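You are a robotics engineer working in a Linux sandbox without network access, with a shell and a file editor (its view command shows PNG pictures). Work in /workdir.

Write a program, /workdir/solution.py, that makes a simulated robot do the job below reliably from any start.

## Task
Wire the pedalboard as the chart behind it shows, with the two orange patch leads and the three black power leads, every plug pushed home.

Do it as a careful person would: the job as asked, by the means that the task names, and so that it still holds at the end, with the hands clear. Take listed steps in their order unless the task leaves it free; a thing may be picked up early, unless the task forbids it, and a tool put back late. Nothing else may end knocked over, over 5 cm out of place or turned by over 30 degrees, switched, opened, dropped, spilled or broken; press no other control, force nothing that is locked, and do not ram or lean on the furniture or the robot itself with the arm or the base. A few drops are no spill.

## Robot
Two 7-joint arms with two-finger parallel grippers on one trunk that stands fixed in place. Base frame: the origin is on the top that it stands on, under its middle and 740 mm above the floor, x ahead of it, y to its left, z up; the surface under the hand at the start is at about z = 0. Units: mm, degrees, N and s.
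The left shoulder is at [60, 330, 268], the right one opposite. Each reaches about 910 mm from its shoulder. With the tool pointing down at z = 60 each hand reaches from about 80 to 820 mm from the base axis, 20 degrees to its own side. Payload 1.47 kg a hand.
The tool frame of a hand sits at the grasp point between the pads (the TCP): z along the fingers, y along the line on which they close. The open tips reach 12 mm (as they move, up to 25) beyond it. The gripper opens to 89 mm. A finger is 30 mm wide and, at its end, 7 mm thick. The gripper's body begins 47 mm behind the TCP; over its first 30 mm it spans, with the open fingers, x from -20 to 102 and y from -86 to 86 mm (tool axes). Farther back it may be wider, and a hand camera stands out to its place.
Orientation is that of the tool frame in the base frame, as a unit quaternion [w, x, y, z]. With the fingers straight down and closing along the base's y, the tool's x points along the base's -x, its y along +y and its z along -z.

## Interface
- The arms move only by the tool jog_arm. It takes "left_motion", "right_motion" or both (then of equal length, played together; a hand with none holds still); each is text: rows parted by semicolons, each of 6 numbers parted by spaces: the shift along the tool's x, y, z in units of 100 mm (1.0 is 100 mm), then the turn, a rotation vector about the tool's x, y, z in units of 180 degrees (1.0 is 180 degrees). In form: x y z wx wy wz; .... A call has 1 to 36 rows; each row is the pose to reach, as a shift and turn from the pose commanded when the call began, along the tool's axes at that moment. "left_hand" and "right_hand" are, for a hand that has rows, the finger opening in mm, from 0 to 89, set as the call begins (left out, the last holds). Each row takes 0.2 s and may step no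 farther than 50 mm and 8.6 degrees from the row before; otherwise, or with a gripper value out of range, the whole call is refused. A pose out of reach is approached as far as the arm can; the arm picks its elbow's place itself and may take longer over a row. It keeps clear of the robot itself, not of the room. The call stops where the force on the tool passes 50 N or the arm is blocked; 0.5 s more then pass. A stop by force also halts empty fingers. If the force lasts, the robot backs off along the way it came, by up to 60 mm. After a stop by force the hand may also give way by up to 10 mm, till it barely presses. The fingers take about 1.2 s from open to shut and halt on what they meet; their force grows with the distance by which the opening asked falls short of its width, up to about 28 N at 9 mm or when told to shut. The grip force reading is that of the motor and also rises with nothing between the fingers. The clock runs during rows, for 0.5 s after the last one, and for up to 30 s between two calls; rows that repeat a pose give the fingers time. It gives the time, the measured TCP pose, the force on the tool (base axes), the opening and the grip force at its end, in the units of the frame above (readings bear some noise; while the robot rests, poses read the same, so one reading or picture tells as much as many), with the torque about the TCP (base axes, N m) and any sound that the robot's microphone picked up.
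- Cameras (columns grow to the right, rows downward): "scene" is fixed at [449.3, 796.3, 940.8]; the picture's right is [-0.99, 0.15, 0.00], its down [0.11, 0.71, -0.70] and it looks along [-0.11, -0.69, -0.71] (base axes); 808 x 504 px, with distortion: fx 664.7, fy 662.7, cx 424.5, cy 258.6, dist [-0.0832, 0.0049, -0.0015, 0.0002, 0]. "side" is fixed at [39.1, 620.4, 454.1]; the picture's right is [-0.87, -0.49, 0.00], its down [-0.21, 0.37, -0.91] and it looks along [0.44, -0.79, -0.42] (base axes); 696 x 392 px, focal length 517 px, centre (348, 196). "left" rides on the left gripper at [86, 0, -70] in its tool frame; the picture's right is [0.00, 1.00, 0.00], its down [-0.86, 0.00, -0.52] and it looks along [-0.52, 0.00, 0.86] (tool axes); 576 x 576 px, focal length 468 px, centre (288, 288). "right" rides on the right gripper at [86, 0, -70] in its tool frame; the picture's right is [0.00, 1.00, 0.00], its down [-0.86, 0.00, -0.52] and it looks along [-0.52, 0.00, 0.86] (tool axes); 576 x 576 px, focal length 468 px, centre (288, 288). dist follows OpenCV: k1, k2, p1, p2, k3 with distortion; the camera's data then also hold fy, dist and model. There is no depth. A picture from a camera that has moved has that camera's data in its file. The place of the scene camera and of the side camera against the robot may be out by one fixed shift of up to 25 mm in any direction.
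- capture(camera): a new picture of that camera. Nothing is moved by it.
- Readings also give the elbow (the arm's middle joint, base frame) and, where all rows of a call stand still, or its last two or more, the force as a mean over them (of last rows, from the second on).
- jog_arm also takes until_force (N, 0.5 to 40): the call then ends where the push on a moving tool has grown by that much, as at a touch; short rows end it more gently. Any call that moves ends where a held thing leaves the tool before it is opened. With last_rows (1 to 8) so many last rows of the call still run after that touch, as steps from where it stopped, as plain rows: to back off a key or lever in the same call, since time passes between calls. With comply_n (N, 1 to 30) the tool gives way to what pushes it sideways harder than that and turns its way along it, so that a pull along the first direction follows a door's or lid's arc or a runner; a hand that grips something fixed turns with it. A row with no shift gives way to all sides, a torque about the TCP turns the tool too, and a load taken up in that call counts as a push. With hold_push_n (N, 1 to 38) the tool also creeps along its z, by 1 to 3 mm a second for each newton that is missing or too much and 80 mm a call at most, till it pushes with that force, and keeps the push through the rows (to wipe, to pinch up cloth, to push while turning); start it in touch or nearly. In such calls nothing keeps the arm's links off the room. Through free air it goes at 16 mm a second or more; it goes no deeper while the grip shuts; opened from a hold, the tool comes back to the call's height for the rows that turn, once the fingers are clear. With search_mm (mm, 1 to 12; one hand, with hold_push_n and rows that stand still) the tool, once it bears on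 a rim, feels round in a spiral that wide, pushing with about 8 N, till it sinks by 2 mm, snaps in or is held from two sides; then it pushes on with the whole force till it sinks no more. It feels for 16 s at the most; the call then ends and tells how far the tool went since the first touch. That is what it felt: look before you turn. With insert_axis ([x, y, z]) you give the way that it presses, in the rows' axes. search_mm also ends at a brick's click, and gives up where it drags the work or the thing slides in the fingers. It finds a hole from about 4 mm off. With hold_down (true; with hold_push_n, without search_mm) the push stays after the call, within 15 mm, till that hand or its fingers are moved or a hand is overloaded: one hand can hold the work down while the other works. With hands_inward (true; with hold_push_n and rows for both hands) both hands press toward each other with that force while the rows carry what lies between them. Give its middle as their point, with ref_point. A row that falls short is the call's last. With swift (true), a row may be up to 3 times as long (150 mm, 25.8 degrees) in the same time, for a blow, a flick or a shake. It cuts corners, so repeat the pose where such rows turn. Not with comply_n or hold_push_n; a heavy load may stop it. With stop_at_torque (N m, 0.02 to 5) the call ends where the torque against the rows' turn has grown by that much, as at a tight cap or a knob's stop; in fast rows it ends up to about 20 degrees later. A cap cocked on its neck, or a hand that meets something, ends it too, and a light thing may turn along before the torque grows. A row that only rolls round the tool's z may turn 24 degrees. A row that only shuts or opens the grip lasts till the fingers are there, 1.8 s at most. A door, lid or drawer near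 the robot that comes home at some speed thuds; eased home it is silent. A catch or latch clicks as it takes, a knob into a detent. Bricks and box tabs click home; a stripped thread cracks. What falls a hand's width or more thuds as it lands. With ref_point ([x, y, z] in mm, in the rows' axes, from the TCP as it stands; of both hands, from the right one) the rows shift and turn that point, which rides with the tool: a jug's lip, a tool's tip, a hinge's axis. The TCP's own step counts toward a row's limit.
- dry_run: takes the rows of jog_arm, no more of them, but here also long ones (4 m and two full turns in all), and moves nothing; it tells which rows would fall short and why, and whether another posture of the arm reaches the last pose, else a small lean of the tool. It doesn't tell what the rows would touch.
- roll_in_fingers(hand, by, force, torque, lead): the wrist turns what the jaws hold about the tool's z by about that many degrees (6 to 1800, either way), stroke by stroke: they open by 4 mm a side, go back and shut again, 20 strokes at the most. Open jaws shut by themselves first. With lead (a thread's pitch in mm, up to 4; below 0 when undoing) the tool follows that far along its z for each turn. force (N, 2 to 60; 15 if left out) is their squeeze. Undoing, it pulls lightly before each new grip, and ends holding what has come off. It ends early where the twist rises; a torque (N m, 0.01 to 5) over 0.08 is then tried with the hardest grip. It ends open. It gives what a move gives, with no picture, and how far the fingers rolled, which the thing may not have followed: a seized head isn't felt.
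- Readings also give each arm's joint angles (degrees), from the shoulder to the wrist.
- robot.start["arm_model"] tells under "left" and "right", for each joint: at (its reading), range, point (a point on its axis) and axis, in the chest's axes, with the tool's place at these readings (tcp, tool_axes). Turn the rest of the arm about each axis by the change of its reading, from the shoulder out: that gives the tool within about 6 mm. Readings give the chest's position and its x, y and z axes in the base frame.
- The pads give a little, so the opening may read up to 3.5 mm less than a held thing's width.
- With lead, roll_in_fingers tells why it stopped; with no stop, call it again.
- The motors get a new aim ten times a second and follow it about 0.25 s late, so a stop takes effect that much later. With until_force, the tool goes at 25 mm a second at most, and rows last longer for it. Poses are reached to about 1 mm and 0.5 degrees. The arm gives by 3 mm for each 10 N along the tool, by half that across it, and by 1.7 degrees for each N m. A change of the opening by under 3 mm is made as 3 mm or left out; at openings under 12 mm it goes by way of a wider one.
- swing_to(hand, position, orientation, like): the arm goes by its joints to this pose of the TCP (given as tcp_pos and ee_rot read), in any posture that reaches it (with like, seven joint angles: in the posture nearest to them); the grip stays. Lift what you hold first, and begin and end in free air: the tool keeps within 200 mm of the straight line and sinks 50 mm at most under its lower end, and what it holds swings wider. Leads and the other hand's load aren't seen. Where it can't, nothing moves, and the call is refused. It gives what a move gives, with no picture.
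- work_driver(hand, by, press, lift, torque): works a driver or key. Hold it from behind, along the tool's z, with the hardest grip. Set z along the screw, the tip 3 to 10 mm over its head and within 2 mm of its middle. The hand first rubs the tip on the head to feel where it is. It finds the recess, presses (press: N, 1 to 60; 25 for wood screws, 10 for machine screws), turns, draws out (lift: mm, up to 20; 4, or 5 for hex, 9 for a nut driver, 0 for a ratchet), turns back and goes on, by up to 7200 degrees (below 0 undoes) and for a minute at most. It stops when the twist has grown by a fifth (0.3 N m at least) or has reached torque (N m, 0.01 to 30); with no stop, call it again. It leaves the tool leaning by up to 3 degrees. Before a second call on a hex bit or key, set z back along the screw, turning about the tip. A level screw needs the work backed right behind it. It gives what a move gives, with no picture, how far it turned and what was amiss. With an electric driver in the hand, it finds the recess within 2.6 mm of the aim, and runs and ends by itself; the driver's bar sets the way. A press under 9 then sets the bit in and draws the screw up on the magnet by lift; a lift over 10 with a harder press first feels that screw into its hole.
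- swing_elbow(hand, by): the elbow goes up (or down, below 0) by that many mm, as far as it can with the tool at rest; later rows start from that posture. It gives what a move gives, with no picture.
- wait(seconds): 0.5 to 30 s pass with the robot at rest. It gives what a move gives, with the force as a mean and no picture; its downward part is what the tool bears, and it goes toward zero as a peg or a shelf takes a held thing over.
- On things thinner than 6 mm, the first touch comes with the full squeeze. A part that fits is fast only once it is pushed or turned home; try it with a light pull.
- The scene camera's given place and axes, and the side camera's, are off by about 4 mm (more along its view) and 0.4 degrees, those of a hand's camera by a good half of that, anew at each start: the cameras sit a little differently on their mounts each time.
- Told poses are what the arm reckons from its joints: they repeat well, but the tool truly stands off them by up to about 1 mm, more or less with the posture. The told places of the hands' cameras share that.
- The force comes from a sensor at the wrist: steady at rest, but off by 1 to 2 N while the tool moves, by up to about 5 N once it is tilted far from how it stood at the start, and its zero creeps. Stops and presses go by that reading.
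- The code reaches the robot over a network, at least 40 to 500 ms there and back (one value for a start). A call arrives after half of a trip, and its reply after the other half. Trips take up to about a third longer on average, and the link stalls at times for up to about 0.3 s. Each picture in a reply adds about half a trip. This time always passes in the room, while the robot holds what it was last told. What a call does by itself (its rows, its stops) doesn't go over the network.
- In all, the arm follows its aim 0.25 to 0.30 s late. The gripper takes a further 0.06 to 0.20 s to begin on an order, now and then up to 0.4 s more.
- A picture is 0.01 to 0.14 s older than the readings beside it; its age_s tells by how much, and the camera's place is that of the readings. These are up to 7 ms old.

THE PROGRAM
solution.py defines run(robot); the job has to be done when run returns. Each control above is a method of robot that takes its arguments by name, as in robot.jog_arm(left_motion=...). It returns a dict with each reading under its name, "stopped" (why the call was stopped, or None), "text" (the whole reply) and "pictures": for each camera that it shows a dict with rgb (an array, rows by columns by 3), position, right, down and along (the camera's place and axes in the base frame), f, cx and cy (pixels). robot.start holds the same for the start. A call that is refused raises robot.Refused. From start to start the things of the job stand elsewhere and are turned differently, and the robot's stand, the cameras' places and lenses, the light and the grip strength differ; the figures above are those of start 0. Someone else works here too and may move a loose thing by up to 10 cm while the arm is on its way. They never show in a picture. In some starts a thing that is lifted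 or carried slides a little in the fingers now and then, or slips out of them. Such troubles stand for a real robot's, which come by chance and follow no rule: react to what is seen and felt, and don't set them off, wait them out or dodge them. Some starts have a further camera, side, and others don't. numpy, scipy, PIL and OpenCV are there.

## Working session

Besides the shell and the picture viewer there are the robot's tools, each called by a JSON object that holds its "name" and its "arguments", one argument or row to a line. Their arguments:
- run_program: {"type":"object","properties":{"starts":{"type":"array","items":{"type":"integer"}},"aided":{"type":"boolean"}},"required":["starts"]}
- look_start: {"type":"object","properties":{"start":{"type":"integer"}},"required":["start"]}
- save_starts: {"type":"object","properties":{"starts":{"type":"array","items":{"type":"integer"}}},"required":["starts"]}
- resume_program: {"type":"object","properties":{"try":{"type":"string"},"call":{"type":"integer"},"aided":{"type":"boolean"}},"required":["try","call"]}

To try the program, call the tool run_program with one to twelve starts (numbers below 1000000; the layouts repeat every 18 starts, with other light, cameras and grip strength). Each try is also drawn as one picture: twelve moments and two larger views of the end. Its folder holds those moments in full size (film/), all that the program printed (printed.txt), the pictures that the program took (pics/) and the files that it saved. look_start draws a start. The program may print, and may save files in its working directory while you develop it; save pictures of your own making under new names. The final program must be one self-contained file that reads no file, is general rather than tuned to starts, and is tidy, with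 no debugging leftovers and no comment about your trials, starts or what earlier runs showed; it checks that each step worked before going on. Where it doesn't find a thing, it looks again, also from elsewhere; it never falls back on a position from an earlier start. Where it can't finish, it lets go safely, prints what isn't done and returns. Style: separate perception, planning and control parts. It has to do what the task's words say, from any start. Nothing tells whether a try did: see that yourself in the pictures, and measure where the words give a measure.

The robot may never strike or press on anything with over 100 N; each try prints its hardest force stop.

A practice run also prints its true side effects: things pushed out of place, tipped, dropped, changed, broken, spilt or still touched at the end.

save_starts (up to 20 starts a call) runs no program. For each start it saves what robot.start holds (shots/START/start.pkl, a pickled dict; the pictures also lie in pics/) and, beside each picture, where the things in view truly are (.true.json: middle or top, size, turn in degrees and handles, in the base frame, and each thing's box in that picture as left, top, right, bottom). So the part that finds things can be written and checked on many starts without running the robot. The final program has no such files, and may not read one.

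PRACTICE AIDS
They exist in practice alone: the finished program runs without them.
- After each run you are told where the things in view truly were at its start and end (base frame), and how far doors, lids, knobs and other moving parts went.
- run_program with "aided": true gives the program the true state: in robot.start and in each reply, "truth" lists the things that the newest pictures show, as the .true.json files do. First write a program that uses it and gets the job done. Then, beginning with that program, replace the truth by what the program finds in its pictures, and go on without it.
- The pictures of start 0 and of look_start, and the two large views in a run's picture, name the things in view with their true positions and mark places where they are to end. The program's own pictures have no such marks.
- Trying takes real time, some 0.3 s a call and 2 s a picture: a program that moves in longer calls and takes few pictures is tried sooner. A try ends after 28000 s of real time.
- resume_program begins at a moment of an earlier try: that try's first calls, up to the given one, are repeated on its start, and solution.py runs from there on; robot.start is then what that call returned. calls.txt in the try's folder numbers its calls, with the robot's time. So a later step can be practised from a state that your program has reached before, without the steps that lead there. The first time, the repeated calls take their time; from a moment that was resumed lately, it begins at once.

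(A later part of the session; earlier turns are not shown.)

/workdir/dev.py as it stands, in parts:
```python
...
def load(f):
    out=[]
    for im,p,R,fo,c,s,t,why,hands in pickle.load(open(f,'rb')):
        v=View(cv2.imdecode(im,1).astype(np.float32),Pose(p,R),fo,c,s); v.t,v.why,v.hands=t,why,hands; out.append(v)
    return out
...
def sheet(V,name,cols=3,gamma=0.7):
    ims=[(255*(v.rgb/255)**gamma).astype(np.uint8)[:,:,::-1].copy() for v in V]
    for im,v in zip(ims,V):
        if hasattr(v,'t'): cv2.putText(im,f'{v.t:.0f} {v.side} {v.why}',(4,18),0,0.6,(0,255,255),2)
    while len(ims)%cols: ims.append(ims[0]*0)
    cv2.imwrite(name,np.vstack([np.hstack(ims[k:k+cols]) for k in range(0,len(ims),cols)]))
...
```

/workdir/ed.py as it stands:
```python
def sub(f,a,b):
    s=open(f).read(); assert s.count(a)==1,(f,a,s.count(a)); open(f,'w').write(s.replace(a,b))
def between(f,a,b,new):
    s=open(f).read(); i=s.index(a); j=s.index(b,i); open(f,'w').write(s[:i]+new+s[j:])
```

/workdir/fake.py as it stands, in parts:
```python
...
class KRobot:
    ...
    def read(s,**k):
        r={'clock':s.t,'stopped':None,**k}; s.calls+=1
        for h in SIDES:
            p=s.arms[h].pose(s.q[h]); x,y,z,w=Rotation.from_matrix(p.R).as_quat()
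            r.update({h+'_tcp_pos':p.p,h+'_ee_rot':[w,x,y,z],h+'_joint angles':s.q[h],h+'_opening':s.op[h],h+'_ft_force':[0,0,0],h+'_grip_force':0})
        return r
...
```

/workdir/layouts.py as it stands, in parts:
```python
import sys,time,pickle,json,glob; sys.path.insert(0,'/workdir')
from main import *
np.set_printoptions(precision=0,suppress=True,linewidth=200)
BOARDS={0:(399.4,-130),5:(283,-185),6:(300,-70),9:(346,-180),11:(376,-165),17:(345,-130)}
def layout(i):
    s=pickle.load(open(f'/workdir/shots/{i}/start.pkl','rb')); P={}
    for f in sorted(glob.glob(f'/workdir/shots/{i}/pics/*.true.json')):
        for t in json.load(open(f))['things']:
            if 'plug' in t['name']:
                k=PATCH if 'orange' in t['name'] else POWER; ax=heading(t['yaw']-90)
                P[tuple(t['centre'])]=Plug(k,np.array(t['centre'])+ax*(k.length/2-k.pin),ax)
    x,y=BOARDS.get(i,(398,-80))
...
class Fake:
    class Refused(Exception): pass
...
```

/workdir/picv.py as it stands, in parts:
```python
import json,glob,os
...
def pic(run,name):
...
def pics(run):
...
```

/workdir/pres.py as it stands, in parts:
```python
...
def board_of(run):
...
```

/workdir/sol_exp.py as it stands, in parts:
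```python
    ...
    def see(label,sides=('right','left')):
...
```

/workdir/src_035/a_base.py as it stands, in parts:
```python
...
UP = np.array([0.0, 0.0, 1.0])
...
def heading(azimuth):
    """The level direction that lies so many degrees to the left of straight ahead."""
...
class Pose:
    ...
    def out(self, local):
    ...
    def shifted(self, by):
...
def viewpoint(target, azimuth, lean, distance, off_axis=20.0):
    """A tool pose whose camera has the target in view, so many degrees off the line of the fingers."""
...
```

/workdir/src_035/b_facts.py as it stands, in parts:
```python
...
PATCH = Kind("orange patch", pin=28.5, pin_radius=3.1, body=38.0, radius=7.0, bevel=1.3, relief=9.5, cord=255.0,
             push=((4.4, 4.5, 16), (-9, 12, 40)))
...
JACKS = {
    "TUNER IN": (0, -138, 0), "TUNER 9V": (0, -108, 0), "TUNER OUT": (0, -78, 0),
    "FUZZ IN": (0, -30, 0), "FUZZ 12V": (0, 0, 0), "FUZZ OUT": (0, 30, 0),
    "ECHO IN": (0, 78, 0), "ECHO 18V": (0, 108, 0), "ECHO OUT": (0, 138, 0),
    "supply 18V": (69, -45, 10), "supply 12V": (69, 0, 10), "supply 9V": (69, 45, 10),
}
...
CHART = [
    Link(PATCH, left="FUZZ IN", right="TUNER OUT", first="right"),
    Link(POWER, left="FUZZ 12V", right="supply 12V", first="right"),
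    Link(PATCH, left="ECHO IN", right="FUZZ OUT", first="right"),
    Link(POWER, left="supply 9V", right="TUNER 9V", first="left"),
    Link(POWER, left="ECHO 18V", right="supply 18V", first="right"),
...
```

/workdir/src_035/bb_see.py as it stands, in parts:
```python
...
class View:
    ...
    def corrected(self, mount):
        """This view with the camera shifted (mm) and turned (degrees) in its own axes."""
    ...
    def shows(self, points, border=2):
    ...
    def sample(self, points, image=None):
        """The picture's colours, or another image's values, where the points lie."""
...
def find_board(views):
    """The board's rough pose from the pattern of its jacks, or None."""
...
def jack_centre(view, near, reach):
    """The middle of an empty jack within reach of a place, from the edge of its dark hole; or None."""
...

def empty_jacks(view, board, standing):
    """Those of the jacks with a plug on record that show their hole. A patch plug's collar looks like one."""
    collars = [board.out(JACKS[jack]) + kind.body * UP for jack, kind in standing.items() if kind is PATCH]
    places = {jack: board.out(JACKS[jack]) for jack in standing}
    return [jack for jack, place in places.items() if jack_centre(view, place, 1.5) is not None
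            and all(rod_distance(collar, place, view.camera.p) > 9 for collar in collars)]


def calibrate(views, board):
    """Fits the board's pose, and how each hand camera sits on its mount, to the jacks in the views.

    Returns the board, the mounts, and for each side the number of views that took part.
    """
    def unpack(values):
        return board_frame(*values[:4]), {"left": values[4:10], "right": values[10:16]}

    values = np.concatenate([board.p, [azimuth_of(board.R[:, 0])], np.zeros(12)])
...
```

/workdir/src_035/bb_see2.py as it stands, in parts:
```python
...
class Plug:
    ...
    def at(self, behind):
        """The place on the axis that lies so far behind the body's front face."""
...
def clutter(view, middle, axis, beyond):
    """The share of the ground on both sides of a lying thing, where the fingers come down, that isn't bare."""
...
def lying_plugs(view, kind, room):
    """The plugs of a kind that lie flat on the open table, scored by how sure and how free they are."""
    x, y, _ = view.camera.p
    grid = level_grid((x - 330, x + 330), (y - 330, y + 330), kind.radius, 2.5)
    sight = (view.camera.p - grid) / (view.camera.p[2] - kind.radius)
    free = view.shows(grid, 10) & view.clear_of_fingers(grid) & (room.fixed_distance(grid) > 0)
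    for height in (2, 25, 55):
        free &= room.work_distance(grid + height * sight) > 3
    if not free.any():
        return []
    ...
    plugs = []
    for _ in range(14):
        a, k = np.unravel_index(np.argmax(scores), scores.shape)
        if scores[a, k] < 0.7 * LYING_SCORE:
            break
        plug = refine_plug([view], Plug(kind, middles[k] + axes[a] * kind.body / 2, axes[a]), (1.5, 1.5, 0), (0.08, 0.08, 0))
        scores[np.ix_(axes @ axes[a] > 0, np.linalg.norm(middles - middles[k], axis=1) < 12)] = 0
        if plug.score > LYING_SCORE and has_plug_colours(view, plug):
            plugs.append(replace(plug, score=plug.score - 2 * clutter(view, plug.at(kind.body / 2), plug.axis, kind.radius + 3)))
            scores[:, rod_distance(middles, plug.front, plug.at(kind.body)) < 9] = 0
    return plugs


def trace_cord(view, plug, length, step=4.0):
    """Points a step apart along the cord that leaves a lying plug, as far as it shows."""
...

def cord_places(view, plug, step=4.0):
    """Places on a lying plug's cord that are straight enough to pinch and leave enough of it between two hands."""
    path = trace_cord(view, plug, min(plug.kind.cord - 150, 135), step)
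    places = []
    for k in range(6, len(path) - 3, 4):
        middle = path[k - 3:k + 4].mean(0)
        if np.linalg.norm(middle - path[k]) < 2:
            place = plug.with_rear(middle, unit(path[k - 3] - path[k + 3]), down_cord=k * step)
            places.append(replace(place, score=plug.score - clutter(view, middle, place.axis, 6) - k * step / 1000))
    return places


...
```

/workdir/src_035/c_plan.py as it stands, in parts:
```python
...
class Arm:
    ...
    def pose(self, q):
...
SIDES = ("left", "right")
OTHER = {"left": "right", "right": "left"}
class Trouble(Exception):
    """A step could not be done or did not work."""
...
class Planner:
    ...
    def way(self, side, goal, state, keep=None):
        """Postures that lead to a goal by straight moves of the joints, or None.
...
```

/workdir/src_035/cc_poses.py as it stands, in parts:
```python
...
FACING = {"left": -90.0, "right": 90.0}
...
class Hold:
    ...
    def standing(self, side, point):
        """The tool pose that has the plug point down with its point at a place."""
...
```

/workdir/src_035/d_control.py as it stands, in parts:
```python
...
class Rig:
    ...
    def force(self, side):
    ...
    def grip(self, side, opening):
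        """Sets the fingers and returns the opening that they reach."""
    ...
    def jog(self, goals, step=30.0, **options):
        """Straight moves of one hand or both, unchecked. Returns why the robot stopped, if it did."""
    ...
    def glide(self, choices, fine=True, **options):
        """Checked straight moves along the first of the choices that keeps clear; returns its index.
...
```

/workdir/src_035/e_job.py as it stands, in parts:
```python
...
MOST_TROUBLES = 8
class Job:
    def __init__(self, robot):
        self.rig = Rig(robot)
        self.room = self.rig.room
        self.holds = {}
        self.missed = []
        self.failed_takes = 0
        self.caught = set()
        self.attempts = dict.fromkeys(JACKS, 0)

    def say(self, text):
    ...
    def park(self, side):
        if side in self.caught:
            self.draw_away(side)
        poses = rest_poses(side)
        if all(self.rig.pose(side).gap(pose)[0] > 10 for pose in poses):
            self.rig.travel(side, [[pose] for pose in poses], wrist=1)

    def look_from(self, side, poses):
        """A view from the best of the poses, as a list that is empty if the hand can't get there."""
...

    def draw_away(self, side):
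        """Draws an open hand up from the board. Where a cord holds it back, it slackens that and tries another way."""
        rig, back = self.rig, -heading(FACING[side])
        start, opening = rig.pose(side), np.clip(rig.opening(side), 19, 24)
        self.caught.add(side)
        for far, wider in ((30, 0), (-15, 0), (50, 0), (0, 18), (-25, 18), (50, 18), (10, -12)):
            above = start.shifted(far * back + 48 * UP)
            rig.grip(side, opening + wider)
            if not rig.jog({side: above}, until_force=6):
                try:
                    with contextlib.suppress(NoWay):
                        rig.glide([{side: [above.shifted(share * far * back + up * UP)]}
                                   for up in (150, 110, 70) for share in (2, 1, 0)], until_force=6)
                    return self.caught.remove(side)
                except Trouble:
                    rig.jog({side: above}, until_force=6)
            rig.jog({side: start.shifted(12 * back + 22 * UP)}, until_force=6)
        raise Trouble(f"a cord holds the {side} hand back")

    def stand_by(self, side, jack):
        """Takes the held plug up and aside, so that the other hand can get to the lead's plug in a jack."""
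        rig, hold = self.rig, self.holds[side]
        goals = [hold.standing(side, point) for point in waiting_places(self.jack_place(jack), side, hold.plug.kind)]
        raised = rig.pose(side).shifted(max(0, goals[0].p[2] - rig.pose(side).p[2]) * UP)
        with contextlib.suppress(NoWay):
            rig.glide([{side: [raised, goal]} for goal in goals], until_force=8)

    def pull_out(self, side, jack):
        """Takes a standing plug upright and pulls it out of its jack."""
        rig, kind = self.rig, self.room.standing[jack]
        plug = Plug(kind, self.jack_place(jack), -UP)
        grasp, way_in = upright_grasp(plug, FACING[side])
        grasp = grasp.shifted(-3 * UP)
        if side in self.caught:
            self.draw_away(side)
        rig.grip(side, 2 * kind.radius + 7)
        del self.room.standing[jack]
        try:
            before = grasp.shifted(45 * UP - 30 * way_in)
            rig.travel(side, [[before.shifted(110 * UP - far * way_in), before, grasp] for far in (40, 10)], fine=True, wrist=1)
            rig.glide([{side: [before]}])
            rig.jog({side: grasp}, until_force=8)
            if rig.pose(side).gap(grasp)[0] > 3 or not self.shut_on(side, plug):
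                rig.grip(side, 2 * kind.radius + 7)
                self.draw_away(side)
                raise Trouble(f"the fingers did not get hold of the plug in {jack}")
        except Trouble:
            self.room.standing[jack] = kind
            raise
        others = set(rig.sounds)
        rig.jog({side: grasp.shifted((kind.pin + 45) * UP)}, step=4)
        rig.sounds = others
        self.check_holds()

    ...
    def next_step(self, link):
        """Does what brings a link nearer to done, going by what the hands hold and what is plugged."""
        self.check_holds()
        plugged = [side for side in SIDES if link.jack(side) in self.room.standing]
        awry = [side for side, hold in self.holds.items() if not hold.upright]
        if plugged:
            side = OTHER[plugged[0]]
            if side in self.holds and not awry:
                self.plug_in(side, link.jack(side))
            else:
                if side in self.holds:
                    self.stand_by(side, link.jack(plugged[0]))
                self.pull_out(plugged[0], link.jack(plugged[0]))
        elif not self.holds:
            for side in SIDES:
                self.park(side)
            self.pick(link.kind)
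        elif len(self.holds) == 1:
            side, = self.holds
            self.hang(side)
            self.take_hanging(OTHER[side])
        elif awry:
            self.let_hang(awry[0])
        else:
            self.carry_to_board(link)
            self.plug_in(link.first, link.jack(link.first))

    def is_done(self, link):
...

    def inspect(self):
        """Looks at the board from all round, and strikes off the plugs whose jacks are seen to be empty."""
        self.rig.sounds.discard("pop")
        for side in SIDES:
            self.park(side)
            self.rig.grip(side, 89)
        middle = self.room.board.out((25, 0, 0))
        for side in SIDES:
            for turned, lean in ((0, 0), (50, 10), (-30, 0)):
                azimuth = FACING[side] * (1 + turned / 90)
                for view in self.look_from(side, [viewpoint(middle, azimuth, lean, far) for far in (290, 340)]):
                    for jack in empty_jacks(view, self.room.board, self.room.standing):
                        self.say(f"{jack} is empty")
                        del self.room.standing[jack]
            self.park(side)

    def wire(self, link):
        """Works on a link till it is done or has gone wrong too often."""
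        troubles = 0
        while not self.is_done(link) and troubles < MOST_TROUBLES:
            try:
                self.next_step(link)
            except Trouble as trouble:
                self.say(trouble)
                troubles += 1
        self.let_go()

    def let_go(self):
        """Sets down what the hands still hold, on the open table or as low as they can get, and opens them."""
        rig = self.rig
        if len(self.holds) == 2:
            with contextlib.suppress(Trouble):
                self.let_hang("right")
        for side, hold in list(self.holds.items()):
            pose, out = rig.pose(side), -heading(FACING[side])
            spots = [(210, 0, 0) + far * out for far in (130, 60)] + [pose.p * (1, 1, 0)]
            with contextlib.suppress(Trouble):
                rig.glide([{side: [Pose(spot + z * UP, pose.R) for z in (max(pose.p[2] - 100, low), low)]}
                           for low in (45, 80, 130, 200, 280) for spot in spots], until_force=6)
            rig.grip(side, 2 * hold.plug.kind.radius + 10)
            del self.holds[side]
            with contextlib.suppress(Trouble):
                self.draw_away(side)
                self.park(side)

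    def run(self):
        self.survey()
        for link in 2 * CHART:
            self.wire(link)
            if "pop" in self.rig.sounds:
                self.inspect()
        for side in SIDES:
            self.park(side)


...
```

```bash
cd /workdir; cat > edit1.py <<'E'
from ed import *
between('src/bb_see.py','def empty_jacks(','def calibrate(','''def seems_empty(view, place, kind):
    """Whether a jack's plug seems missing. An orange one may not stand out from its pedal, so its hole has to show."""
    if kind is PATCH:
        return jack_centre(view, place, 1.5) is not None
    light = view.sample(place + np.arange(12, kind.body + 6, 2.0)[:, None] * UP).max(-1)
    return np.mean(light < 0.45 * np.median(view.rgb.max(-1))) < 0.4


def empty_jacks(views, board, standing):
    """Those of the jacks with a plug on record that most views show without it."""
    empty = []
    for jack, kind in standing.items():
        place = board.out(JACKS[jack])
        votes = [seems_empty(view, place, kind) for view in views if view.shows([place, place + kind.body * UP], 14).all()]
        if sum(votes) > max(1, len(votes) / 2):
            empty.append(jack)
    return empty


''')
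sub('src/bb_see2.py','''scored by how sure and how free they are."""''','''scored by how sure, how free and how little curled they are."""''')
sub('src/bb_see2.py','''            plugs.append(replace(plug, score=plug.score - 2 * clutter(view, plug.at(kind.body / 2), plug.axis, kind.radius + 3)))
''','''            crowded = clutter(view, plug.at(kind.body / 2), plug.axis, kind.radius + 3)
            plugs.append(replace(plug, score=plug.score - 2 * crowded - max(0, curl(view, plug) - 15) / 100))
''')
sub('src/bb_see2.py','''def cord_places(''','''def curl(view, plug):
    """How far a cord swerves just behind its plug. A curled lead's loop will stand in the way of later plugs."""
    return np.abs((trace_cord(view, plug, 72) - plug.rear) @ np.cross(plug.axis, UP)).max()


def cord_places(''')
open('src/cc_poses.py','a').write('''

def ways_out(pose, side, room):
    """Ways for an open hand up from the board, the best first: (low pose, high pose, opening to add, most force).

    The cord of a plug that stands right behind the fingers may lie on the ledge above a pad; going forward
    first sheds it. The last way pulls hard enough to unplug a lead that can't be shed.
    """
    ahead = heading(FACING[side])
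    ways = [(0, -30, 0, 6), (22, 22, 0, 6), (-20, -45, 0, 6), (35, 35, 0, 6), (22, 22, 18, 6), (0, 0, 18, 6), (0, 0, 0, 36)]
    if any(np.linalg.norm((room.board.out(JACKS[jack]) - pose.p + 20 * ahead)[:2]) < 15 for jack in room.standing):
        del ways[0]
    return [(pose.shifted(low * ahead + 6 * UP), pose.shifted(high * ahead + 48 * UP), wider, most)
            for low, high, wider, most in ways]
''')
f='src/e_job.py'
sub(f,"self.caught = set()","self.caught = {}")
between(f,'    def draw_away(','    def stand_by(','''    def draw_away(self, side):
        """Draws an open hand up from the board. Where a cord holds it back, it slackens that and tries another way."""
        rig, back = self.rig, -heading(FACING[side])
        start, opening = self.caught.setdefault(side, rig.pose(side)), np.clip(rig.opening(side), 19, 24)
        for low, high, wider, most in ways_out(start, side, self.room):
            rig.grip(side, opening + wider)
            rig.jog({side: low}, until_force=6)
            if not rig.jog({side: high}, until_force=most):
                try:
                    with contextlib.suppress(NoWay):
                        rig.glide([{side: [high.shifted(far * back + up * UP)]} for up in (150, 110, 70) for far in (60, 30, 0)],
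                                  until_force=most)
                    del self.caught[side]
                    return
                except Trouble:
                    rig.jog({side: high}, until_force=10)
            rig.jog({side: start.shifted(6 * UP)}, until_force=10)
        raise Trouble(f"a cord holds the {side} hand back")

''')
sub(f,'''        if side in self.caught:
            self.draw_away(side)
        rig.grip(side, 2 * kind.radius + 7)
''','''        rig.grip(side, 2 * kind.radius + 7)
''')
sub(f,'''        if plugged:
            side = OTHER''','''        if self.caught:
            self.draw_away(next(iter(self.caught)))
        elif plugged:
            side = OTHER''')
between(f,'    def inspect(','    def let_go(','''    def inspect(self):
        """Looks at the board from all round after a plug was heard to come out, and strikes off the missing ones."""
        self.rig.sounds.discard("pop")
        for side in SIDES:
            self.park(side)
            self.rig.grip(side, 89)
        middle, views = self.room.board.out((25, 0, 0)), []
        for side in SIDES:
            for turned, lean in ((0, 0), (50, 10), (-30, 0)):
                azimuth = FACING[side] * (1 + turned / 90)
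                views += self.look_from(side, [viewpoint(middle, azimuth, lean, far) for far in (290, 340)])
            self.park(side)
        empty = empty_jacks(views, self.room.board, self.room.standing)
        self.say(f"no plug in {', '.join(empty)}" if empty else "a plug may not be home, though none is seen to be missing")
        for jack in empty:
            del self.room.standing[jack]

    def wire(self, link):
        """Works on a link till it is done and the hands are free, or it has gone wrong too often."""
        troubles = 0
        while (self.caught or not self.is_done(link)) and troubles < MOST_TROUBLES:
            try:
                self.next_step(link)
            except Trouble as trouble:
                self.say(trouble)
                troubles += 1
        self.let_go()

''')
between(f,'        for link in 2 * CHART:','        for side in SIDES:\n            self.park(side)\n\n\ndef run','''        failures = dict.fromkeys(CHART, 0)
        for _ in range(3 * len(CHART)):
            undone = [link for link in CHART if not self.is_done(link) and failures[link] < 2]
            if not undone:
                break
            link = min(undone, key=failures.get)
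            self.wire(link)
            failures[link] += not self.is_done(link)
            if "pop" in self.rig.sounds:
                self.inspect()
''')
E
python3 edit1.py && sh build.sh && diff <(cat src_035/e_job.py) src/e_job.py | head -150
python3 - <<'E'
from pres import *
r='037_start50'; b,m=board_of(r)
V=[pic(r,n) for n in ('626_left','628_left','631_left','636_right','638_right','640_right')]; V=[v.corrected(m[v.side]) for v in V]
kinds={j:l.kind for l in CHART for j in (l.left,l.right)}; kinds['TUNER IN']=PATCH; kinds['ECHO OUT']=PATCH
def show(V,b):
    for j,k in kinds.items(): print(f'{j:11}',[int(seems_empty(v,b.out(JACKS[j]),k)) if v.shows([b.out(JACKS[j]),b.out(JACKS[j])+k.body*UP],14).all() else '-' for v in V])
    print(empty_jacks(V,b,kinds))
show(V,b)
for f in sorted(glob.glob('runs/*/views.pkl')):
    try: A=load(f)
    except Exception: continue
    first=min([v.t for v in A if v.why=='pick_plug'] or [0]); S=[v for v in A if v.t<first and v.why=='look_from'][:6]
    L=[v for v in A if v.why=='look_from' and v.t>first]
    groups=[L[k:k+6] for k in range(len(L)-5) if L[k+5].t-L[k].t<40 and [v.side for v in L[k:k+6]]==3*['left']+3*['right']]
    if groups and len(S)==6:
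        b,m,_=calibrate(S,find_board(S))
        for G in groups: print(f,G[0].t); show(G,b)
E
```

```text
16c16
<         self.caught = set()
---
>         self.caught = {}
391,394c391,392
<         start, opening = rig.pose(side), np.clip(rig.opening(side), 19, 24)
<         self.caught.add(side)
<         for far, wider in ((30, 0), (-15, 0), (50, 0), (0, 18), (-25, 18), (50, 18), (10, -12)):
<             above = start.shifted(far * back + 48 * UP)
---
>         start, opening = self.caught.setdefault(side, rig.pose(side)), np.clip(rig.opening(side), 19, 24)
>         for low, high, wider, most in ways_out(start, side, self.room):
396c394,395
<             if not rig.jog({side: above}, until_force=6):
---
>             rig.jog({side: low}, until_force=6)
>             if not rig.jog({side: high}, until_force=most):
399,401c398,401
<                         rig.glide([{side: [above.shifted(share * far * back + up * UP)]}
<                                    for up in (150, 110, 70) for share in (2, 1, 0)], until_force=6)
<                     return self.caught.remove(side)
---
>                         rig.glide([{side: [high.shifted(far * back + up * UP)]} for up in (150, 110, 70) for far in (60, 30, 0)],
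>                                   until_force=most)
>                     del self.caught[side]
>                     return
403,404c403,404
<                     rig.jog({side: above}, until_force=6)
<             rig.jog({side: start.shifted(12 * back + 22 * UP)}, until_force=6)
---
>                     rig.jog({side: high}, until_force=10)
>             rig.jog({side: start.shifted(6 * UP)}, until_force=10)
421,422d420
<         if side in self.caught:
<             self.draw_away(side)
449c447,449
<         if plugged:
---
>         if self.caught:
>             self.draw_away(next(iter(self.caught)))
>         elif plugged:
475c475
<         """Looks at the board from all round, and strikes off the plugs whose jacks are seen to be empty."""
---
>         """Looks at the board from all round after a plug was heard to come out, and strikes off the missing ones."""
480c480
<         middle = self.room.board.out((25, 0, 0))
---
>         middle, views = self.room.board.out((25, 0, 0)), []
484,487c484
<                 for view in self.look_from(side, [viewpoint(middle, azimuth, lean, far) for far in (290, 340)]):
<                     for jack in empty_jacks(view, self.room.board, self.room.standing):
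<                         self.say(f"{jack} is empty")
<                         del self.room.standing[jack]
---
>                 views += self.look_from(side, [viewpoint(middle, azimuth, lean, far) for far in (290, 340)])
488a486,489
>         empty = empty_jacks(views, self.room.board, self.room.standing)
>         self.say(f"no plug in {', '.join(empty)}" if empty else "a plug may not be home, though none is seen to be missing")
>         for jack in empty:
>             del self.room.standing[jack]
491c492
<         """Works on a link till it is done or has gone wrong too often."""
---
>         """Works on a link till it is done and the hands are free, or it has gone wrong too often."""
493c494
<         while not self.is_done(link) and troubles < MOST_TROUBLES:
---
>         while (self.caught or not self.is_done(link)) and troubles < MOST_TROUBLES:
521c522,527
<         for link in 2 * CHART:
---
>         failures = dict.fromkeys(CHART, 0)
>         for _ in range(3 * len(CHART)):
>             undone = [link for link in CHART if not self.is_done(link) and failures[link] < 2]
>             if not undone:
>                 break
>             link = min(undone, key=failures.get)
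522a529
>             failures[link] += not self.is_done(link)
FUZZ IN     [0, 1, 0, 0, 0, 0]
TUNER OUT   [0, 0, 0, 0, 0, 0]
FUZZ 12V    [1, 1, 1, 1, 1, 1]
supply 12V  [0, 0, 0, 0, 0, 0]
ECHO IN     [0, 0, 0, 0, 0, 0]
FUZZ OUT    [0, 0, 0, 0, 0, 0]
supply 9V   [0, 0, 0, 0, 0, 0]
TUNER 9V    [0, 0, 0, '-', 0, '-']
ECHO 18V    ['-', 1, '-', 1, 1, 1]
supply 18V  [1, 1, 1, 1, 1, 1]
TUNER IN    [0, 1, 0, '-', 1, '-']
ECHO OUT    ['-', '-', '-', 0, 1, 1]
['FUZZ 12V', 'ECHO 18V', 'supply 18V', 'ECHO OUT']
runs/020_start26/views.pkl 800.5
FUZZ IN     [0, 0, 0, 0, 0, 0]
TUNER OUT   [0, 0, 0, 0, 0, 0]
FUZZ 12V    [1, 1, 1, 1, 1, 1]
supply 12V  [0, 0, 0, 0, 0, 0]
ECHO IN     [0, 0, 0, 0, 0, 0]
FUZZ OUT    [0, 0, 0, 0, 1, 0]
supply 9V   [0, 0, 0, 0, 0, 0]
TUNER 9V    [0, 0, 0, '-', 0, '-']
ECHO 18V    ['-', 1, '-', 1, 1, 1]
supply 18V  [1, 1, 1, 1, 1, 1]
TUNER IN    [0, 1, 0, '-', '-', '-']
ECHO OUT    ['-', '-', '-', 0, 1, 1]
['FUZZ 12V', 'ECHO 18V', 'supply 18V', 'ECHO OUT']
runs/025_start28/views.pkl 1541.4
FUZZ IN     ['-', '-', '-', '-', '-', '-']
TUNER OUT   ['-', '-', '-', 0, 0, '-']
FUZZ 12V    ['-', '-', '-', '-', '-', '-']
supply 12V  ['-', '-', '-', '-', '-', '-']
ECHO IN     [0, '-', '-', '-', '-', '-']
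FUZZ OUT    ['-', '-', '-', '-', '-', '-']
supply 9V   ['-', '-', '-', '-', '-', '-']
TUNER 9V    ['-', '-', '-', 0, 0, '-']
ECHO 18V    [0, '-', '-', '-', '-', '-']
supply 18V  ['-', '-', '-', '-', 0, '-']
TUNER IN    ['-', '-', '-', 0, 1, '-']
ECHO OUT    ['-', '-', '-', '-', '-', '-']
[]
runs/025_start28/views.pkl 1576.5
FUZZ IN     ['-', '-', '-', '-', '-', '-']
TUNER OUT   ['-', '-', '-', 0, 1, '-']
FUZZ 12V    ['-', '-', '-', '-', '-', '-']
supply 12V  ['-', '-', '-', '-', '-', '-']
ECHO IN     [0, '-', '-', '-', '-', '-']
FUZZ OUT    ['-', '-', '-', '-', '-', '-']
supply 9V   ['-', '-', '-', '-', '-', '-']
TUNER 9V    ['-', '-', '-', 0, 0, '-']
ECHO 18V    [0, '-', '-', '-', '-', '-']
supply 18V  ['-', '-', '-', '-', 0, '-']
TUNER IN    ['-', '-', '-', 0, 1, '-']
ECHO OUT    ['-', '-', '-', '-', '-', '-']
[]
runs/025_start28/views.pkl 1616.2
FUZZ IN     ['-', '-', '-', '-', '-', '-']
TUNER OUT   ['-', '-', '-', 0, 0, '-']
FUZZ 12V    ['-', '-', '-', '-', '-', '-']
supply 12V  ['-', '-', '-', '-', '-', '-']
ECHO IN     [0, '-', '-', '-', '-', '-']
FUZZ OUT    ['-', '-', '-', '-', '-', '-']
supply 9V   ['-', '-', '-', '-', '-', '-']
TUNER 9V    ['-', '-', '-', 0, 0, '-']
ECHO 18V    [0, '-', '-', '-', '-', '-']
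supply 18V  ['-', '-', '-', '-', 0, '-']
TUNER IN    ['-', '-', '-', 0, 1, '-']
ECHO OUT    ['-', '-', '-', '-', '-', '-']
[]
runs/025_start28/views.pkl 1659.5
FUZZ IN     ['-', '-', '-', '-', '-', '-']
TUNER OUT   ['-', '-', '-', 0, 0, '-']
FUZZ 12V    ['-', '-', '-', '-', '-', '-']
supply 12V  ['-', '-', '-', '-', '-', '-']
ECHO IN     [0, '-', '-', '-', '-', '-']
FUZZ OUT    ['-', '-', '-', '-', '-', '-']
supply 9V   ['-', '-', '-', '-', '-', '-']
TUNER 9V    ['-', '-', '-', 0, 0, '-']
ECHO 18V    [1, '-', '-', '-', '-', '-']
supply 18V  ['-', '-', '-', '-', 0, '-']
TUNER IN    ['-', '-', '-', 0, 1, '-']
ECHO OUT    ['-', '-', '-', '-', '-', '-']
[]
runs/025_start28/views.pkl 1697.5
FUZZ IN     ['-', '-', '-', '-', '-', '-']
TUNER OUT   ['-', '-', '-', 0, 0, '-']
FUZZ 12V    ['-', '-', '-', '-', '-', '-']
supply 12V  ['-', '-', '-', '-', '-', '-']
ECHO IN     [0, '-', '-', '-', '-', '-']
FUZZ OUT    ['-', '-', '-', '-', '-', '-']
supply 9V   ['-', '-', '-', '-', '-', '-']
TUNER 9V    ['-', '-', '-', 0, 0, '-']
ECHO 18V    [0, '-', '-', '-', '-', '-']
supply 18V  ['-', '-', '-', '-', 0, '-']
TUNER IN    ['-', '-', '-', 0, 1, '-']
ECHO OUT    ['-', '-', '-', '-', '-', '-']
[]
runs/025_start28/views.pkl 1740.2
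FUZZ IN     ['-', '-', '-', '-', '-', '-']
TUNER OUT   ['-', '-', '-', 0, 0, '-']
FUZZ 12V    ['-', '-', '-', '-', '-', '-']
supply 12V  ['-', '-', '-', '-', '-', '-']
ECHO IN     [0, '-', '-', '-', '-', '-']
FUZZ OUT    ['-', '-', '-', '-', '-', '-']
supply 9V   ['-', '-', '-', '-', '-', '-']
TUNER 9V    ['-', '-', '-', 0, 0, '-']
ECHO 18V    [0, '-', '-', '-', '-', '-']
supply 18V  ['-', '-', '-', '-', 0, '-']
TUNER IN    ['-', '-', '-', 0, 1, '-']
ECHO OUT    ['-', '-', '-', '-', '-', '-']
[]
runs/025_start28/views.pkl 1784.0
FUZZ IN     ['-', '-', '-', '-', '-', '-']
TUNER OUT   ['-', '-', '-', 0, 1, '-']
FUZZ 12V    ['-', '-', '-', '-', '-', '-']
supply 12V  ['-', '-', '-', '-', '-', '-']
ECHO IN     [0, '-', '-', '-', '-', '-']
FUZZ OUT    ['-', '-', '-', '-', '-', '-']
supply 9V   ['-', '-', '-', '-', '-', '-']
TUNER 9V    ['-', '-', '-', 0, 0, '-']
ECHO 18V    [0, '-', '-', '-', '-', '-']
supply 18V  ['-', '-', '-', '-', 0, '-']
TUNER IN    ['-', '-', '-', 0, 1, '-']
ECHO OUT    ['-', '-', '-', '-', '-', '-']
[]
runs/029_start32/views.pkl 885.0
FUZZ IN     [0, 0, 0, 0, 0, 0]
TUNER OUT   [0, 0, 0, 0, 0, 0]
FUZZ 12V    [1, 1, 0, 1, 1, 1]
supply 12V  [0, 0, 0, 0, 0, 0]
ECHO IN     [0, 0, 0, 0, 0, 0]
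FUZZ OUT    [0, 0, 0, 0, 0, 0]
supply 9V   [0, 0, 0, 0, 0, 0]
TUNER 9V    [0, 0, 0, '-', 0, '-']
ECHO 18V    ['-', 1, '-', 1, 1, 1]
supply 18V  [1, 1, 1, 1, 1, 1]
TUNER IN    [0, 1, 0, '-', 1, '-']
ECHO OUT    ['-', '-', '-', 0, 1, 1]
['FUZZ 12V', 'ECHO 18V', 'supply 18V', 'ECHO OUT']
```

```bash
cd /workdir; timeout 300 python3 fake.py 0,9,14 2>&1 | tail
```

```text
0 ok 10 t 573 calls 346 swings 103 pics 116 cpu 8 [] r1:24/46/x250 l1:24/129/x250 r1:39/65/x250 l1:18/63/x250 l1:21/44/x250
9 ok 10 t 571 calls 345 swings 102 pics 116 cpu 10 [] r3:75/35/x314 l1:22/131/x250 r1:33/62/x250 l1:26/109/x250 l1:14/101/x250
14 ok 10 t 573 calls 347 swings 104 pics 116 cpu 8 [] r1:24/78/x250 l1:24/73/x250 r1:28/81/x250 l1:22/79/x250 l1:36/87/x250
```

```bash
cd /workdir; cat > exp_step.py <<'E'
rig.grip(side,21); idle[:]=rig.force(side); del job.holds[side]
jog=rig.jog
def logged(*a,**k):
    r=jog(*a,**k); print(rig.pose(side).p-start.p,rig.force(side)-idle,'STOP' if r else ''); return r
rig.jog=logged
job.draw_away(side); print(rig.sounds,job.caught); del rig.jog
see('away')
E
```

```text
(no output)
```

{"name": "resume_program", "arguments": {
  "try": "037_start50",
  "call": 355
}}

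```text
start 50: the program ran to its end; ended at 558 s after 7 calls; force stops 0; side effects: pb patch0 b is still touched; picture: runs/040_start50/film.png
truly, at the start (base frame, mm): orange patch lead middle [495.0, -344.0, 3.0]; orange patch plug middle [405.0, -298.0, 7.0], turned -107.0 degrees; orange patch plug middle [394.0, -333.0, 7.0], turned -107.0 degrees; orange patch lead middle [273.0, -357.0, 3.0]; orange patch plug middle [193.0, -296.0, 7.0], turned -117.0 degrees; orange patch plug middle [176.0, -329.0, 7.0], turned -117.0 degrees; black power lead middle [250.0, 81.0, 3.0]; black power plug middle [171.0, 92.0, 6.0], turned -126.0 degrees; black power plug middle [150.0, 63.0, 6.0], turned -126.0 degrees; black power lead middle [379.0, 203.0, 3.0]; black power plug middle [273.0, 215.0, 6.0], turned -87.0 degrees; black power plug middle [275.0, 179.0, 6.0], turned -87.0 degrees; black power lead middle [279.0, 305.0, 3.0]; black power plug middle [173.0, 292.0, 6.0], turned -73.0 degrees; black power plug middle [183.0, 257.0, 6.0], turned -73.0 degrees; wiring chart middle [625.0, -117.0, 133.0], turned -91.0 degrees
truly, at the end (base frame, mm): orange patch lead middle [352.0, -8.0, 193.0]; orange patch plug middle [398.0, -50.0, 72.0], turned 32.0 degrees; orange patch plug middle [356.0, 68.0, 187.0], turned -175.0 degrees; orange patch lead middle [356.0, -138.0, 141.0]; orange patch plug middle [398.0, -158.0, 72.0], turned 43.0 degrees; orange patch plug middle [398.0, -110.0, 72.0], turned -179.0 degrees; black power lead middle [473.0, -70.0, 97.0]; black power plug middle [467.0, -80.0, 89.0], turned -170.0 degrees; black power plug middle [398.0, -80.0, 78.0], turned 42.0 degrees; black power lead middle [379.0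, 203.0, 3.0]; black power plug middle [273.0, 215.0, 6.0], turned -87.0 degrees; black power plug middle [275.0, 179.0, 6.0], turned -87.0 degrees; black power lead middle [279.0, 305.0, 3.0]; black power plug middle [173.0, 292.0, 6.0], turned -73.0 degrees; black power plug middle [183.0, 257.0, 6.0], turned -73.0 degrees; wiring chart middle [625.0, -117.0, 133.0], turned -91.0 degrees
truly, parts that move: white shipping box lid flap turns from 90 (shut) to 0 (open) degrees: 0 at the start, 0 to 0 on the way, 0 at the end
[-1.3 22.2  4.2] [ 0.3 -1.1  0.1] 
[ 0.3 22.2 47.1] [0.  0.2 0. ] 
[  0.4 -37.8 198.4] [ 0.4  0.1 -0.1] 
set() {}
```

```bash
cd /workdir; echo '{"run":"029_start32","standing":["TUNER OUT","FUZZ IN","supply 12V","FUZZ 12V","FUZZ OUT"]}' > exp.json
```

```text
(no output)
```

{"name": "resume_program", "arguments": {
  "try": "029_start32",
  "call": 321
}}

```text
start 32: the program ran to its end; ended at 597 s after 7 calls; force stops 1, the hardest at 50 N; side effects: pb patch0 b is still touched; picture: runs/041_start32/film.png
truly, at the start (base frame, mm): orange patch lead middle [495.0, -344.0, 3.0]; orange patch plug middle [405.0, -298.0, 7.0], turned -107.0 degrees; orange patch plug middle [394.0, -333.0, 7.0], turned -107.0 degrees; orange patch lead middle [273.0, -357.0, 3.0]; orange patch plug middle [193.0, -296.0, 7.0], turned -117.0 degrees; orange patch plug middle [176.0, -328.0, 7.0], turned -117.0 degrees; black power lead middle [250.0, 81.0, 3.0]; black power plug middle [171.0, 92.0, 6.0], turned -126.0 degrees; black power plug middle [150.0, 64.0, 6.0], turned -126.0 degrees; black power lead middle [379.0, 203.0, 3.0]; black power plug middle [273.0, 215.0, 6.0], turned -87.0 degrees; black power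 plug middle [275.0, 179.0, 6.0], turned -87.0 degrees; black power lead middle [279.0, 305.0, 3.0]; black power plug middle [173.0, 292.0, 6.0], turned -73.0 degrees; black power plug middle [183.0, 258.0, 6.0], turned -73.0 degrees; wiring chart middle [625.0, -117.0, 133.0], turned -91.0 degrees
truly, at the end (base frame, mm): orange patch lead middle [351.0, -9.0, 192.0]; orange patch plug middle [398.0, -50.0, 72.0], turned 33.0 degrees; orange patch plug middle [354.0, 67.0, 187.0], turned -176.0 degrees; orange patch lead middle [356.0, -138.0, 137.0]; orange patch plug middle [398.0, -158.0, 72.0], turned 34.0 degrees; orange patch plug middle [398.0, -110.0, 72.0], turned -176.0 degrees; black power lead middle [472.0, -69.0, 98.0]; black power plug middle [467.0, -80.0, 88.0], turned -169.0 degrees; black power plug middle [398.0, -81.0, 79.0], turned 37.0 degrees; black power lead middle [379.0, 203.0, 3.0]; black power plug middle [273.0, 215.0, 6.0], turned -87.0 degrees; black power plug middle [275.0, 179.0, 6.0], turned -87.0 degrees; black power lead middle [279.0, 305.0, 3.0]; black power plug middle [173.0, 292.0, 6.0], turned -73.0 degrees; black power plug middle [183.0, 258.0, 6.0], turned -73.0 degrees; wiring chart middle [625.0, -117.0, 133.0], turned -91.0 degrees
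truly, parts that move: white shipping box lid flap turns from 90 (shut) to 0 (open) degrees: 0 at the start, 0 to 0 on the way, 0 at the end
[-0.6 22.6  6.1] [ 0.1 -1.  -0.1] 
[ 0.3 21.3 46.9] [ 0.4 -0.4 -0.5] 
[ -1.6 -38.7 198.6] [ 0.2 -0.3 -0.3] 
set() {}
```

```bash
cd /workdir; cp main.py solution.py; cp solution.py sol_042.py; python3 - <<'E'
import ast,re
s=open('solution.py').read(); t=ast.parse(s)
names=[n.name for n in ast.walk(t) if isinstance(n,(ast.FunctionDef,ast.ClassDef))]+[x.id for n in t.body if isinstance(n,ast.Assign) for x in n.targets if isinstance(x,ast.Name)]
print('used once:',[n for n in names if len(re.findall(r'\b'+n+r'\b',s))<2])
print('longest line',max(map(len,s.splitlines())))
E
```

```text
used once: ['brightness']
longest line 143
```

{"name": "run_program", "arguments": {
  "starts": [68,67,65]
}}

```text
start 68: the program ran to its end; ended at 931 s after 603 calls; force stops 0; side effects: none; picture: runs/042_start68/film.png
truly, at the start (base frame, mm): orange patch lead middle [495.0, -344.0, 3.0]; orange patch plug middle [405.0, -298.0, 7.0], turned -107.0 degrees; orange patch plug middle [394.0, -333.0, 7.0], turned -107.0 degrees; orange patch lead middle [273.0, -357.0, 3.0]; orange patch plug middle [193.0, -296.0, 7.0], turned -117.0 degrees; orange patch plug middle [176.0, -328.0, 7.0], turned -117.0 degrees; black power lead middle [250.0, 81.0, 3.0]; black power plug middle [171.0, 92.0, 6.0], turned -126.0 degrees; black power plug middle [150.0, 64.0, 6.0], turned -126.0 degrees; black power lead middle [379.0, 203.0, 3.0]; black power plug middle [273.0, 215.0, 6.0], turned -87.0 degrees; black power plug middle [275.0, 179.0, 6.0], turned -87.0 degrees; black power lead middle [279.0, 305.0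, 3.0]; black power plug middle [173.0, 292.0, 6.0], turned -73.0 degrees; black power plug middle [183.0, 258.0, 6.0], turned -73.0 degrees; wiring chart middle [625.0, -117.0, 133.0], turned -91.0 degrees
truly, at the end (base frame, mm): orange patch lead middle [359.0, -37.0, 144.0]; orange patch plug middle [398.0, -50.0, 72.0], turned 32.0 degrees; orange patch plug middle [398.0, -2.0, 72.0], turned -175.0 degrees; orange patch lead middle [354.0, -138.0, 131.0]; orange patch plug middle [398.0, -158.0, 72.0], turned 42.0 degrees; orange patch plug middle [398.0, -110.0, 72.0], turned -178.0 degrees; black power lead middle [468.0, -44.0, 106.0]; black power plug middle [467.0, -125.0, 88.0], turned -170.0 degrees; black power plug middle [398.0, 28.0, 78.0], turned 35.0 degrees; black power lead middle [386.0, -95.0, 101.0]; black power plug middle [467.0, -80.0, 88.0], turned 30.0 degrees; black power plug middle [398.0, -80.0, 78.0], turned -118.0 degrees; black power lead middle [389.0, -95.0, 132.0]; black power plug middle [398.0, -188.0, 78.0], turned 32.0 degrees; black power plug middle [467.0, -35.0, 88.0], turned -136.0 degrees; white shipping box lid flap middle [370.0, 367.0, 2.0], turned to 0.0 degrees (shut 90.0, open 0.0)
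truly, parts that move: white shipping box lid flap turns from 90 (shut) to 0 (open) degrees: 0 at the start, 0 to 0 on the way, 0 at the end
39 s: the board is at [397.1 -80.4  64.4], the wall at y = -486
56 s: the right hand has taken up the orange patch lead
92 s: the left hand has a plug upright
129 s: the right hand has a plug upright
159 s: TUNER OUT is plugged
196 s: FUZZ IN is plugged
227 s: the left hand has taken up the black power lead
264 s: the right hand has a plug upright
300 s: the left hand has a plug upright
324 s: supply 12V is plugged
356 s: FUZZ 12V is plugged
386 s: the right hand has taken up the orange patch lead
428 s: the left hand has a plug upright
471 s: the right hand has a plug upright
502 s: FUZZ OUT is plugged
541 s: ECHO IN is plugged
571 s: the left hand has taken up the black power lead
609 s: the right hand has a plug upright
645 s: the left hand has a plug upright
673 s: supply 9V is plugged
706 s: TUNER 9V is plugged
737 s: the left hand has taken up the black power lead
793 s: the right hand has a plug upright
852 s: the left hand has a plug upright
882 s: supply 18V is plugged
915 s: ECHO 18V is plugged

start 67: the program ran to its end; ended at 1210 s after 667 calls; force stops 0; side effects: none; picture: runs/042_start67/film.png
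truly, at the start (base frame, mm): orange patch lead middle [480.0, -311.0, 3.0]; orange patch plug middle [384.0, -278.0, 7.0], turned -98.0 degrees; orange patch plug middle [379.0, -314.0, 7.0], turned -99.0 degrees; orange patch lead middle [415.0, -467.0, 3.0]; orange patch plug middle [334.0, -411.0, 7.0], turned -121.0 degrees; orange patch plug middle [316.0, -441.0, 7.0], turned -121.0 degrees; black power lead middle [255.0, 66.0, 4.0]; black power plug middle [189.0, 61.0, 6.0], turned -129.0 degrees; black power plug middle [166.0, 33.0, 6.0], turned -129.0 degrees; black power lead middle [358.0, 113.0, 3.0]; black power plug middle [262.0, 150.0, 6.0], turned -111.0 degrees; black power plug middle [249.0, 116.0, 6.0], turned -110.0 degrees; black power lead middle [372.0, 341.0, 4.0]; black power plug middle [269.0, 310.0, 6.0], turned -58.0 degrees; black power plug middle [288.0, 279.0, 6.0], turned -58.0 degrees; wiring chart middle [648.0, -102.0, 133.0], turned -90.0 degrees
truly, at the end (base frame, mm): orange patch lead middle [434.0, -51.0, 132.0]; orange patch plug middle [398.0, -2.0, 72.0], turned -136.0 degrees; orange patch plug middle [398.0, -50.0, 72.0], turned 13.0 degrees; orange patch lead middle [356.0, -144.0, 133.0]; orange patch plug middle [398.0, -158.0, 72.0], turned 41.0 degrees; orange patch plug middle [398.0, -110.0, 72.0], turned -155.0 degrees; black power lead middle [468.0, -43.0, 103.0]; black power plug middle [467.0, -125.0, 88.0], turned -159.0 degrees; black power plug middle [398.0, 29.0, 79.0], turned 31.0 degrees; black power lead middle [389.0, -104.0, 97.0]; black power plug middle [466.0, -80.0, 88.0], turned 64.0 degrees; black power plug middle [398.0, -79.0, 78.0], turned -108.0 degrees; black power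 lead middle [390.0, -94.0, 134.0]; black power plug middle [398.0, -188.0, 78.0], turned 21.0 degrees; black power plug middle [467.0, -34.0, 88.0], turned -119.0 degrees; white shipping box lid flap middle [370.0, 367.0, 2.0], turned to -0.0 degrees (shut 90.0, open 0.0)
truly, parts that move: white shipping box lid flap turns from 90 (shut) to 0 (open) degrees: -0 at the start, -0 to -0 on the way, -0 at the end
42 s: the board is at [398.3 -79.3  64.9], the wall at y = -487
64 s: the right hand has taken up the orange patch lead
135 s: the left hand has a plug upright
174 s: the right hand has a plug upright
216 s: TUNER OUT is plugged
258 s: FUZZ IN is plugged
294 s: the left hand has taken up the black power lead
333 s: the right hand has a plug upright
374 s: the left hand has a plug upright
404 s: supply 12V is plugged
446 s: FUZZ 12V is plugged
481 s: the right hand has taken up the orange patch lead
526 s: the left hand has a plug upright
568 s: the right hand has a plug upright
608 s: FUZZ OUT is plugged
662 s: ECHO IN is plugged
696 s: the left hand has taken up the black power lead
735 s: the right hand has a plug upright
777 s: the left hand has a plug upright
812 s: supply 9V is plugged
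853 s: TUNER 9V is plugged
888 s: the left hand has taken up the black power lead
954 s: the right hand has a plug upright
1045 s: the left hand has a plug upright
1081 s: supply 18V is plugged
1193 s: ECHO 18V is plugged

start 65: the program ran to its end; ended at 1151 s after 643 calls; force stops 0; side effects: none; picture: runs/042_start65/film.png
truly, at the start (base frame, mm): orange patch lead middle [274.0, -337.0, 3.0]; orange patch plug middle [211.0, -261.0, 7.0], turned -107.0 degrees; orange patch plug middle [200.0, -296.0, 7.0], turned -107.0 degrees; orange patch lead middle [249.0, -438.0, 3.0]; orange patch plug middle [148.0, -434.0, 7.0], turned -82.0 degrees; orange patch plug middle [153.0, -470.0, 7.0], turned -82.0 degrees; black power lead middle [274.0, -21.0, 3.0]; black power plug middle [200.0, -43.0, 6.0], turned -104.0 degrees; black power plug middle [192.0, -78.0, 6.0], turned -104.0 degrees; black power lead middle [312.0, 95.0, 3.0]; black power plug middle [210.0, 63.0, 6.0], turned -63.0 degrees; black power plug middle [227.0, 31.0, 6.0], turned -63.0 degrees; black power lead middle [301.0, 178.0, 3.0]; black power plug middle [195.0, 172.0, 6.0], turned -77.0 degrees; black power plug middle [203.0, 137.0, 6.0], turned -77.0 degrees; wiring chart middle [616.0, -177.0, 133.0], turned -91.0 degrees
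truly, at the end (base frame, mm): orange patch lead middle [363.0, -129.0, 129.0]; orange patch plug middle [398.0, -150.0, 72.0], turned -28.0 degrees; orange patch plug middle [398.0, -102.0, 72.0], turned -178.0 degrees; orange patch lead middle [357.0, -233.0, 113.0]; orange patch plug middle [398.0, -258.0, 72.0], turned 24.0 degrees; orange patch plug middle [398.0, -210.0, 72.0], turned -170.0 degrees; black power lead middle [467.0, -143.0, 105.0]; black power plug middle [467.0, -225.0, 88.0], turned -159.0 degrees; black power plug middle [398.0, -72.0, 78.0], turned 34.0 degrees; black power lead middle [388.0, -202.0, 99.0]; black power plug middle [467.0, -180.0, 88.0], turned 33.0 degrees; black power plug middle [398.0, -179.0, 78.0], turned -123.0 degrees; black power lead middle [388.0, -195.0, 120.0]; black power plug middle [398.0, -288.0, 78.0], turned 32.0 degrees; black power plug middle [467.0, -135.0, 88.0], turned -119.0 degrees; white shipping box right lid wing middle [273.0, 357.0, 2.0], turned to 0.0 degrees (shut 90.0, open 0.0)
truly, parts that move: white shipping box lid flap turns from 90 (shut) to 0 (open) degrees: 0 at the start, 0 to 0 on the way, 0 at the end; white shipping box right lid wing turns from 90 (shut) to 0 (open) degrees: 0 at the start, 0 to 0 on the way, 0 at the end
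39 s: the board is at [ 398.2 -178.9   64.3], the wall at y = -585
61 s: the right hand has taken up the orange patch lead
131 s: the left hand has a plug upright
171 s: the right hand has a plug upright
207 s: TUNER OUT is plugged
248 s: FUZZ IN is plugged
285 s: the left hand has taken up the black power lead
328 s: the right hand has a plug upright
369 s: the left hand has a plug upright
399 s: supply 12V is plugged
433 s: FUZZ 12V is plugged
473 s: the right hand has taken up the orange patch lead
540 s: the left hand has a plug upright
612 s: the right hand has a plug upright
652 s: FUZZ OUT is plugged
700 s: ECHO IN is plugged
735 s: the left hand has taken up the black power lead
774 s: the right hand has a plug upright
815 s: the left hand has a plug upright
850 s: supply 9V is plugged
888 s: TUNER 9V is plugged
925 s: the left hand has taken up the black power lead
990 s: the right hand has a plug upright
1057 s: the left hand has a plug upright
1091 s: supply 18V is plugged
1133 s: ECHO 18V is plugged
```

```bash
cd /workdir; awk '$2>1075' runs/042_start67/calls.txt | awk '{printf "%s:%s:%s ", $1,$2,substr($4,1,3)}'; echo; python3 - <<'E'
from picv import *
r='042_start67'; P=pics(r); print(P[-8:])
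sheet([pic(r,n) for n in P[-6:]],'tmp_a.png')
E
awk 'length>128{print FILENAME": "FNR": "length}' src/*.py
```

```text
606:1076.0:jog 607:1077.5:jog 608:1078.9:jog 609:1080.1:jog 610:1081.3:jog 611:1082.3:jog 612:1083.3:jog 613:1086.2:jog 614:1093.5:jog 615:1093.8:cap 616:1096.0:jog 617:1097.8:jog 618:1099.6:jog 619:1102.5:jog 620:1104.8:jog 621:1106.0:jog 622:1107.2:jog 623:1108.5:jog 624:1109.8:jog 625:1110.8:jog 626:1111.9:jog 627:1129.5:jog 628:1130.7:jog 629:1131.9:jog 630:1133.2:jog 631:1134.4:jog 632:1135.9:jog 633:1137.3:jog 634:1138.5:jog 635:1140.5:jog 636:1140.7:cap 637:1143.1:jog 638:1145.0:jog 639:1146.8:jog 640:1150.2:jog 641:1151.4:jog 642:1153.2:jog 643:1154.4:jog 644:1155.6:jog 645:1156.9:jog 646:1158.3:jog 647:1159.3:jog 648:1160.6:jog 649:1178.2:jog 650:1179.5:jog 651:1180.7:jog 652:1181.9:jog 653:1183.1:jog 654:1184.3:jog 655:1185.6:jog 656:1186.9:jog 657:1188.3:jog 658:1189.7:jog 659:1191.0:jog 660:1193.2:jog 661:1194.2:jog 662:1195.3:jog 663:1198.4:jog 664:1205.8:jog 665:1207.4:swi 666:1208.9:swi 667:1210.3:swi 
['634_left', '639_left', '641_left', '643_left', '644_right', '647_right', '671_left', '693_left']
src/bb_see2.py: 328: 136
src/c_plan.py: 263: 129
src/e_job.py: 97: 137
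src/e_job.py: 168: 143
src/e_job.py: 199: 140
src/e_job.py: 225: 133
src/e_job.py: 298: 129
src/e_job.py: 398: 129
```

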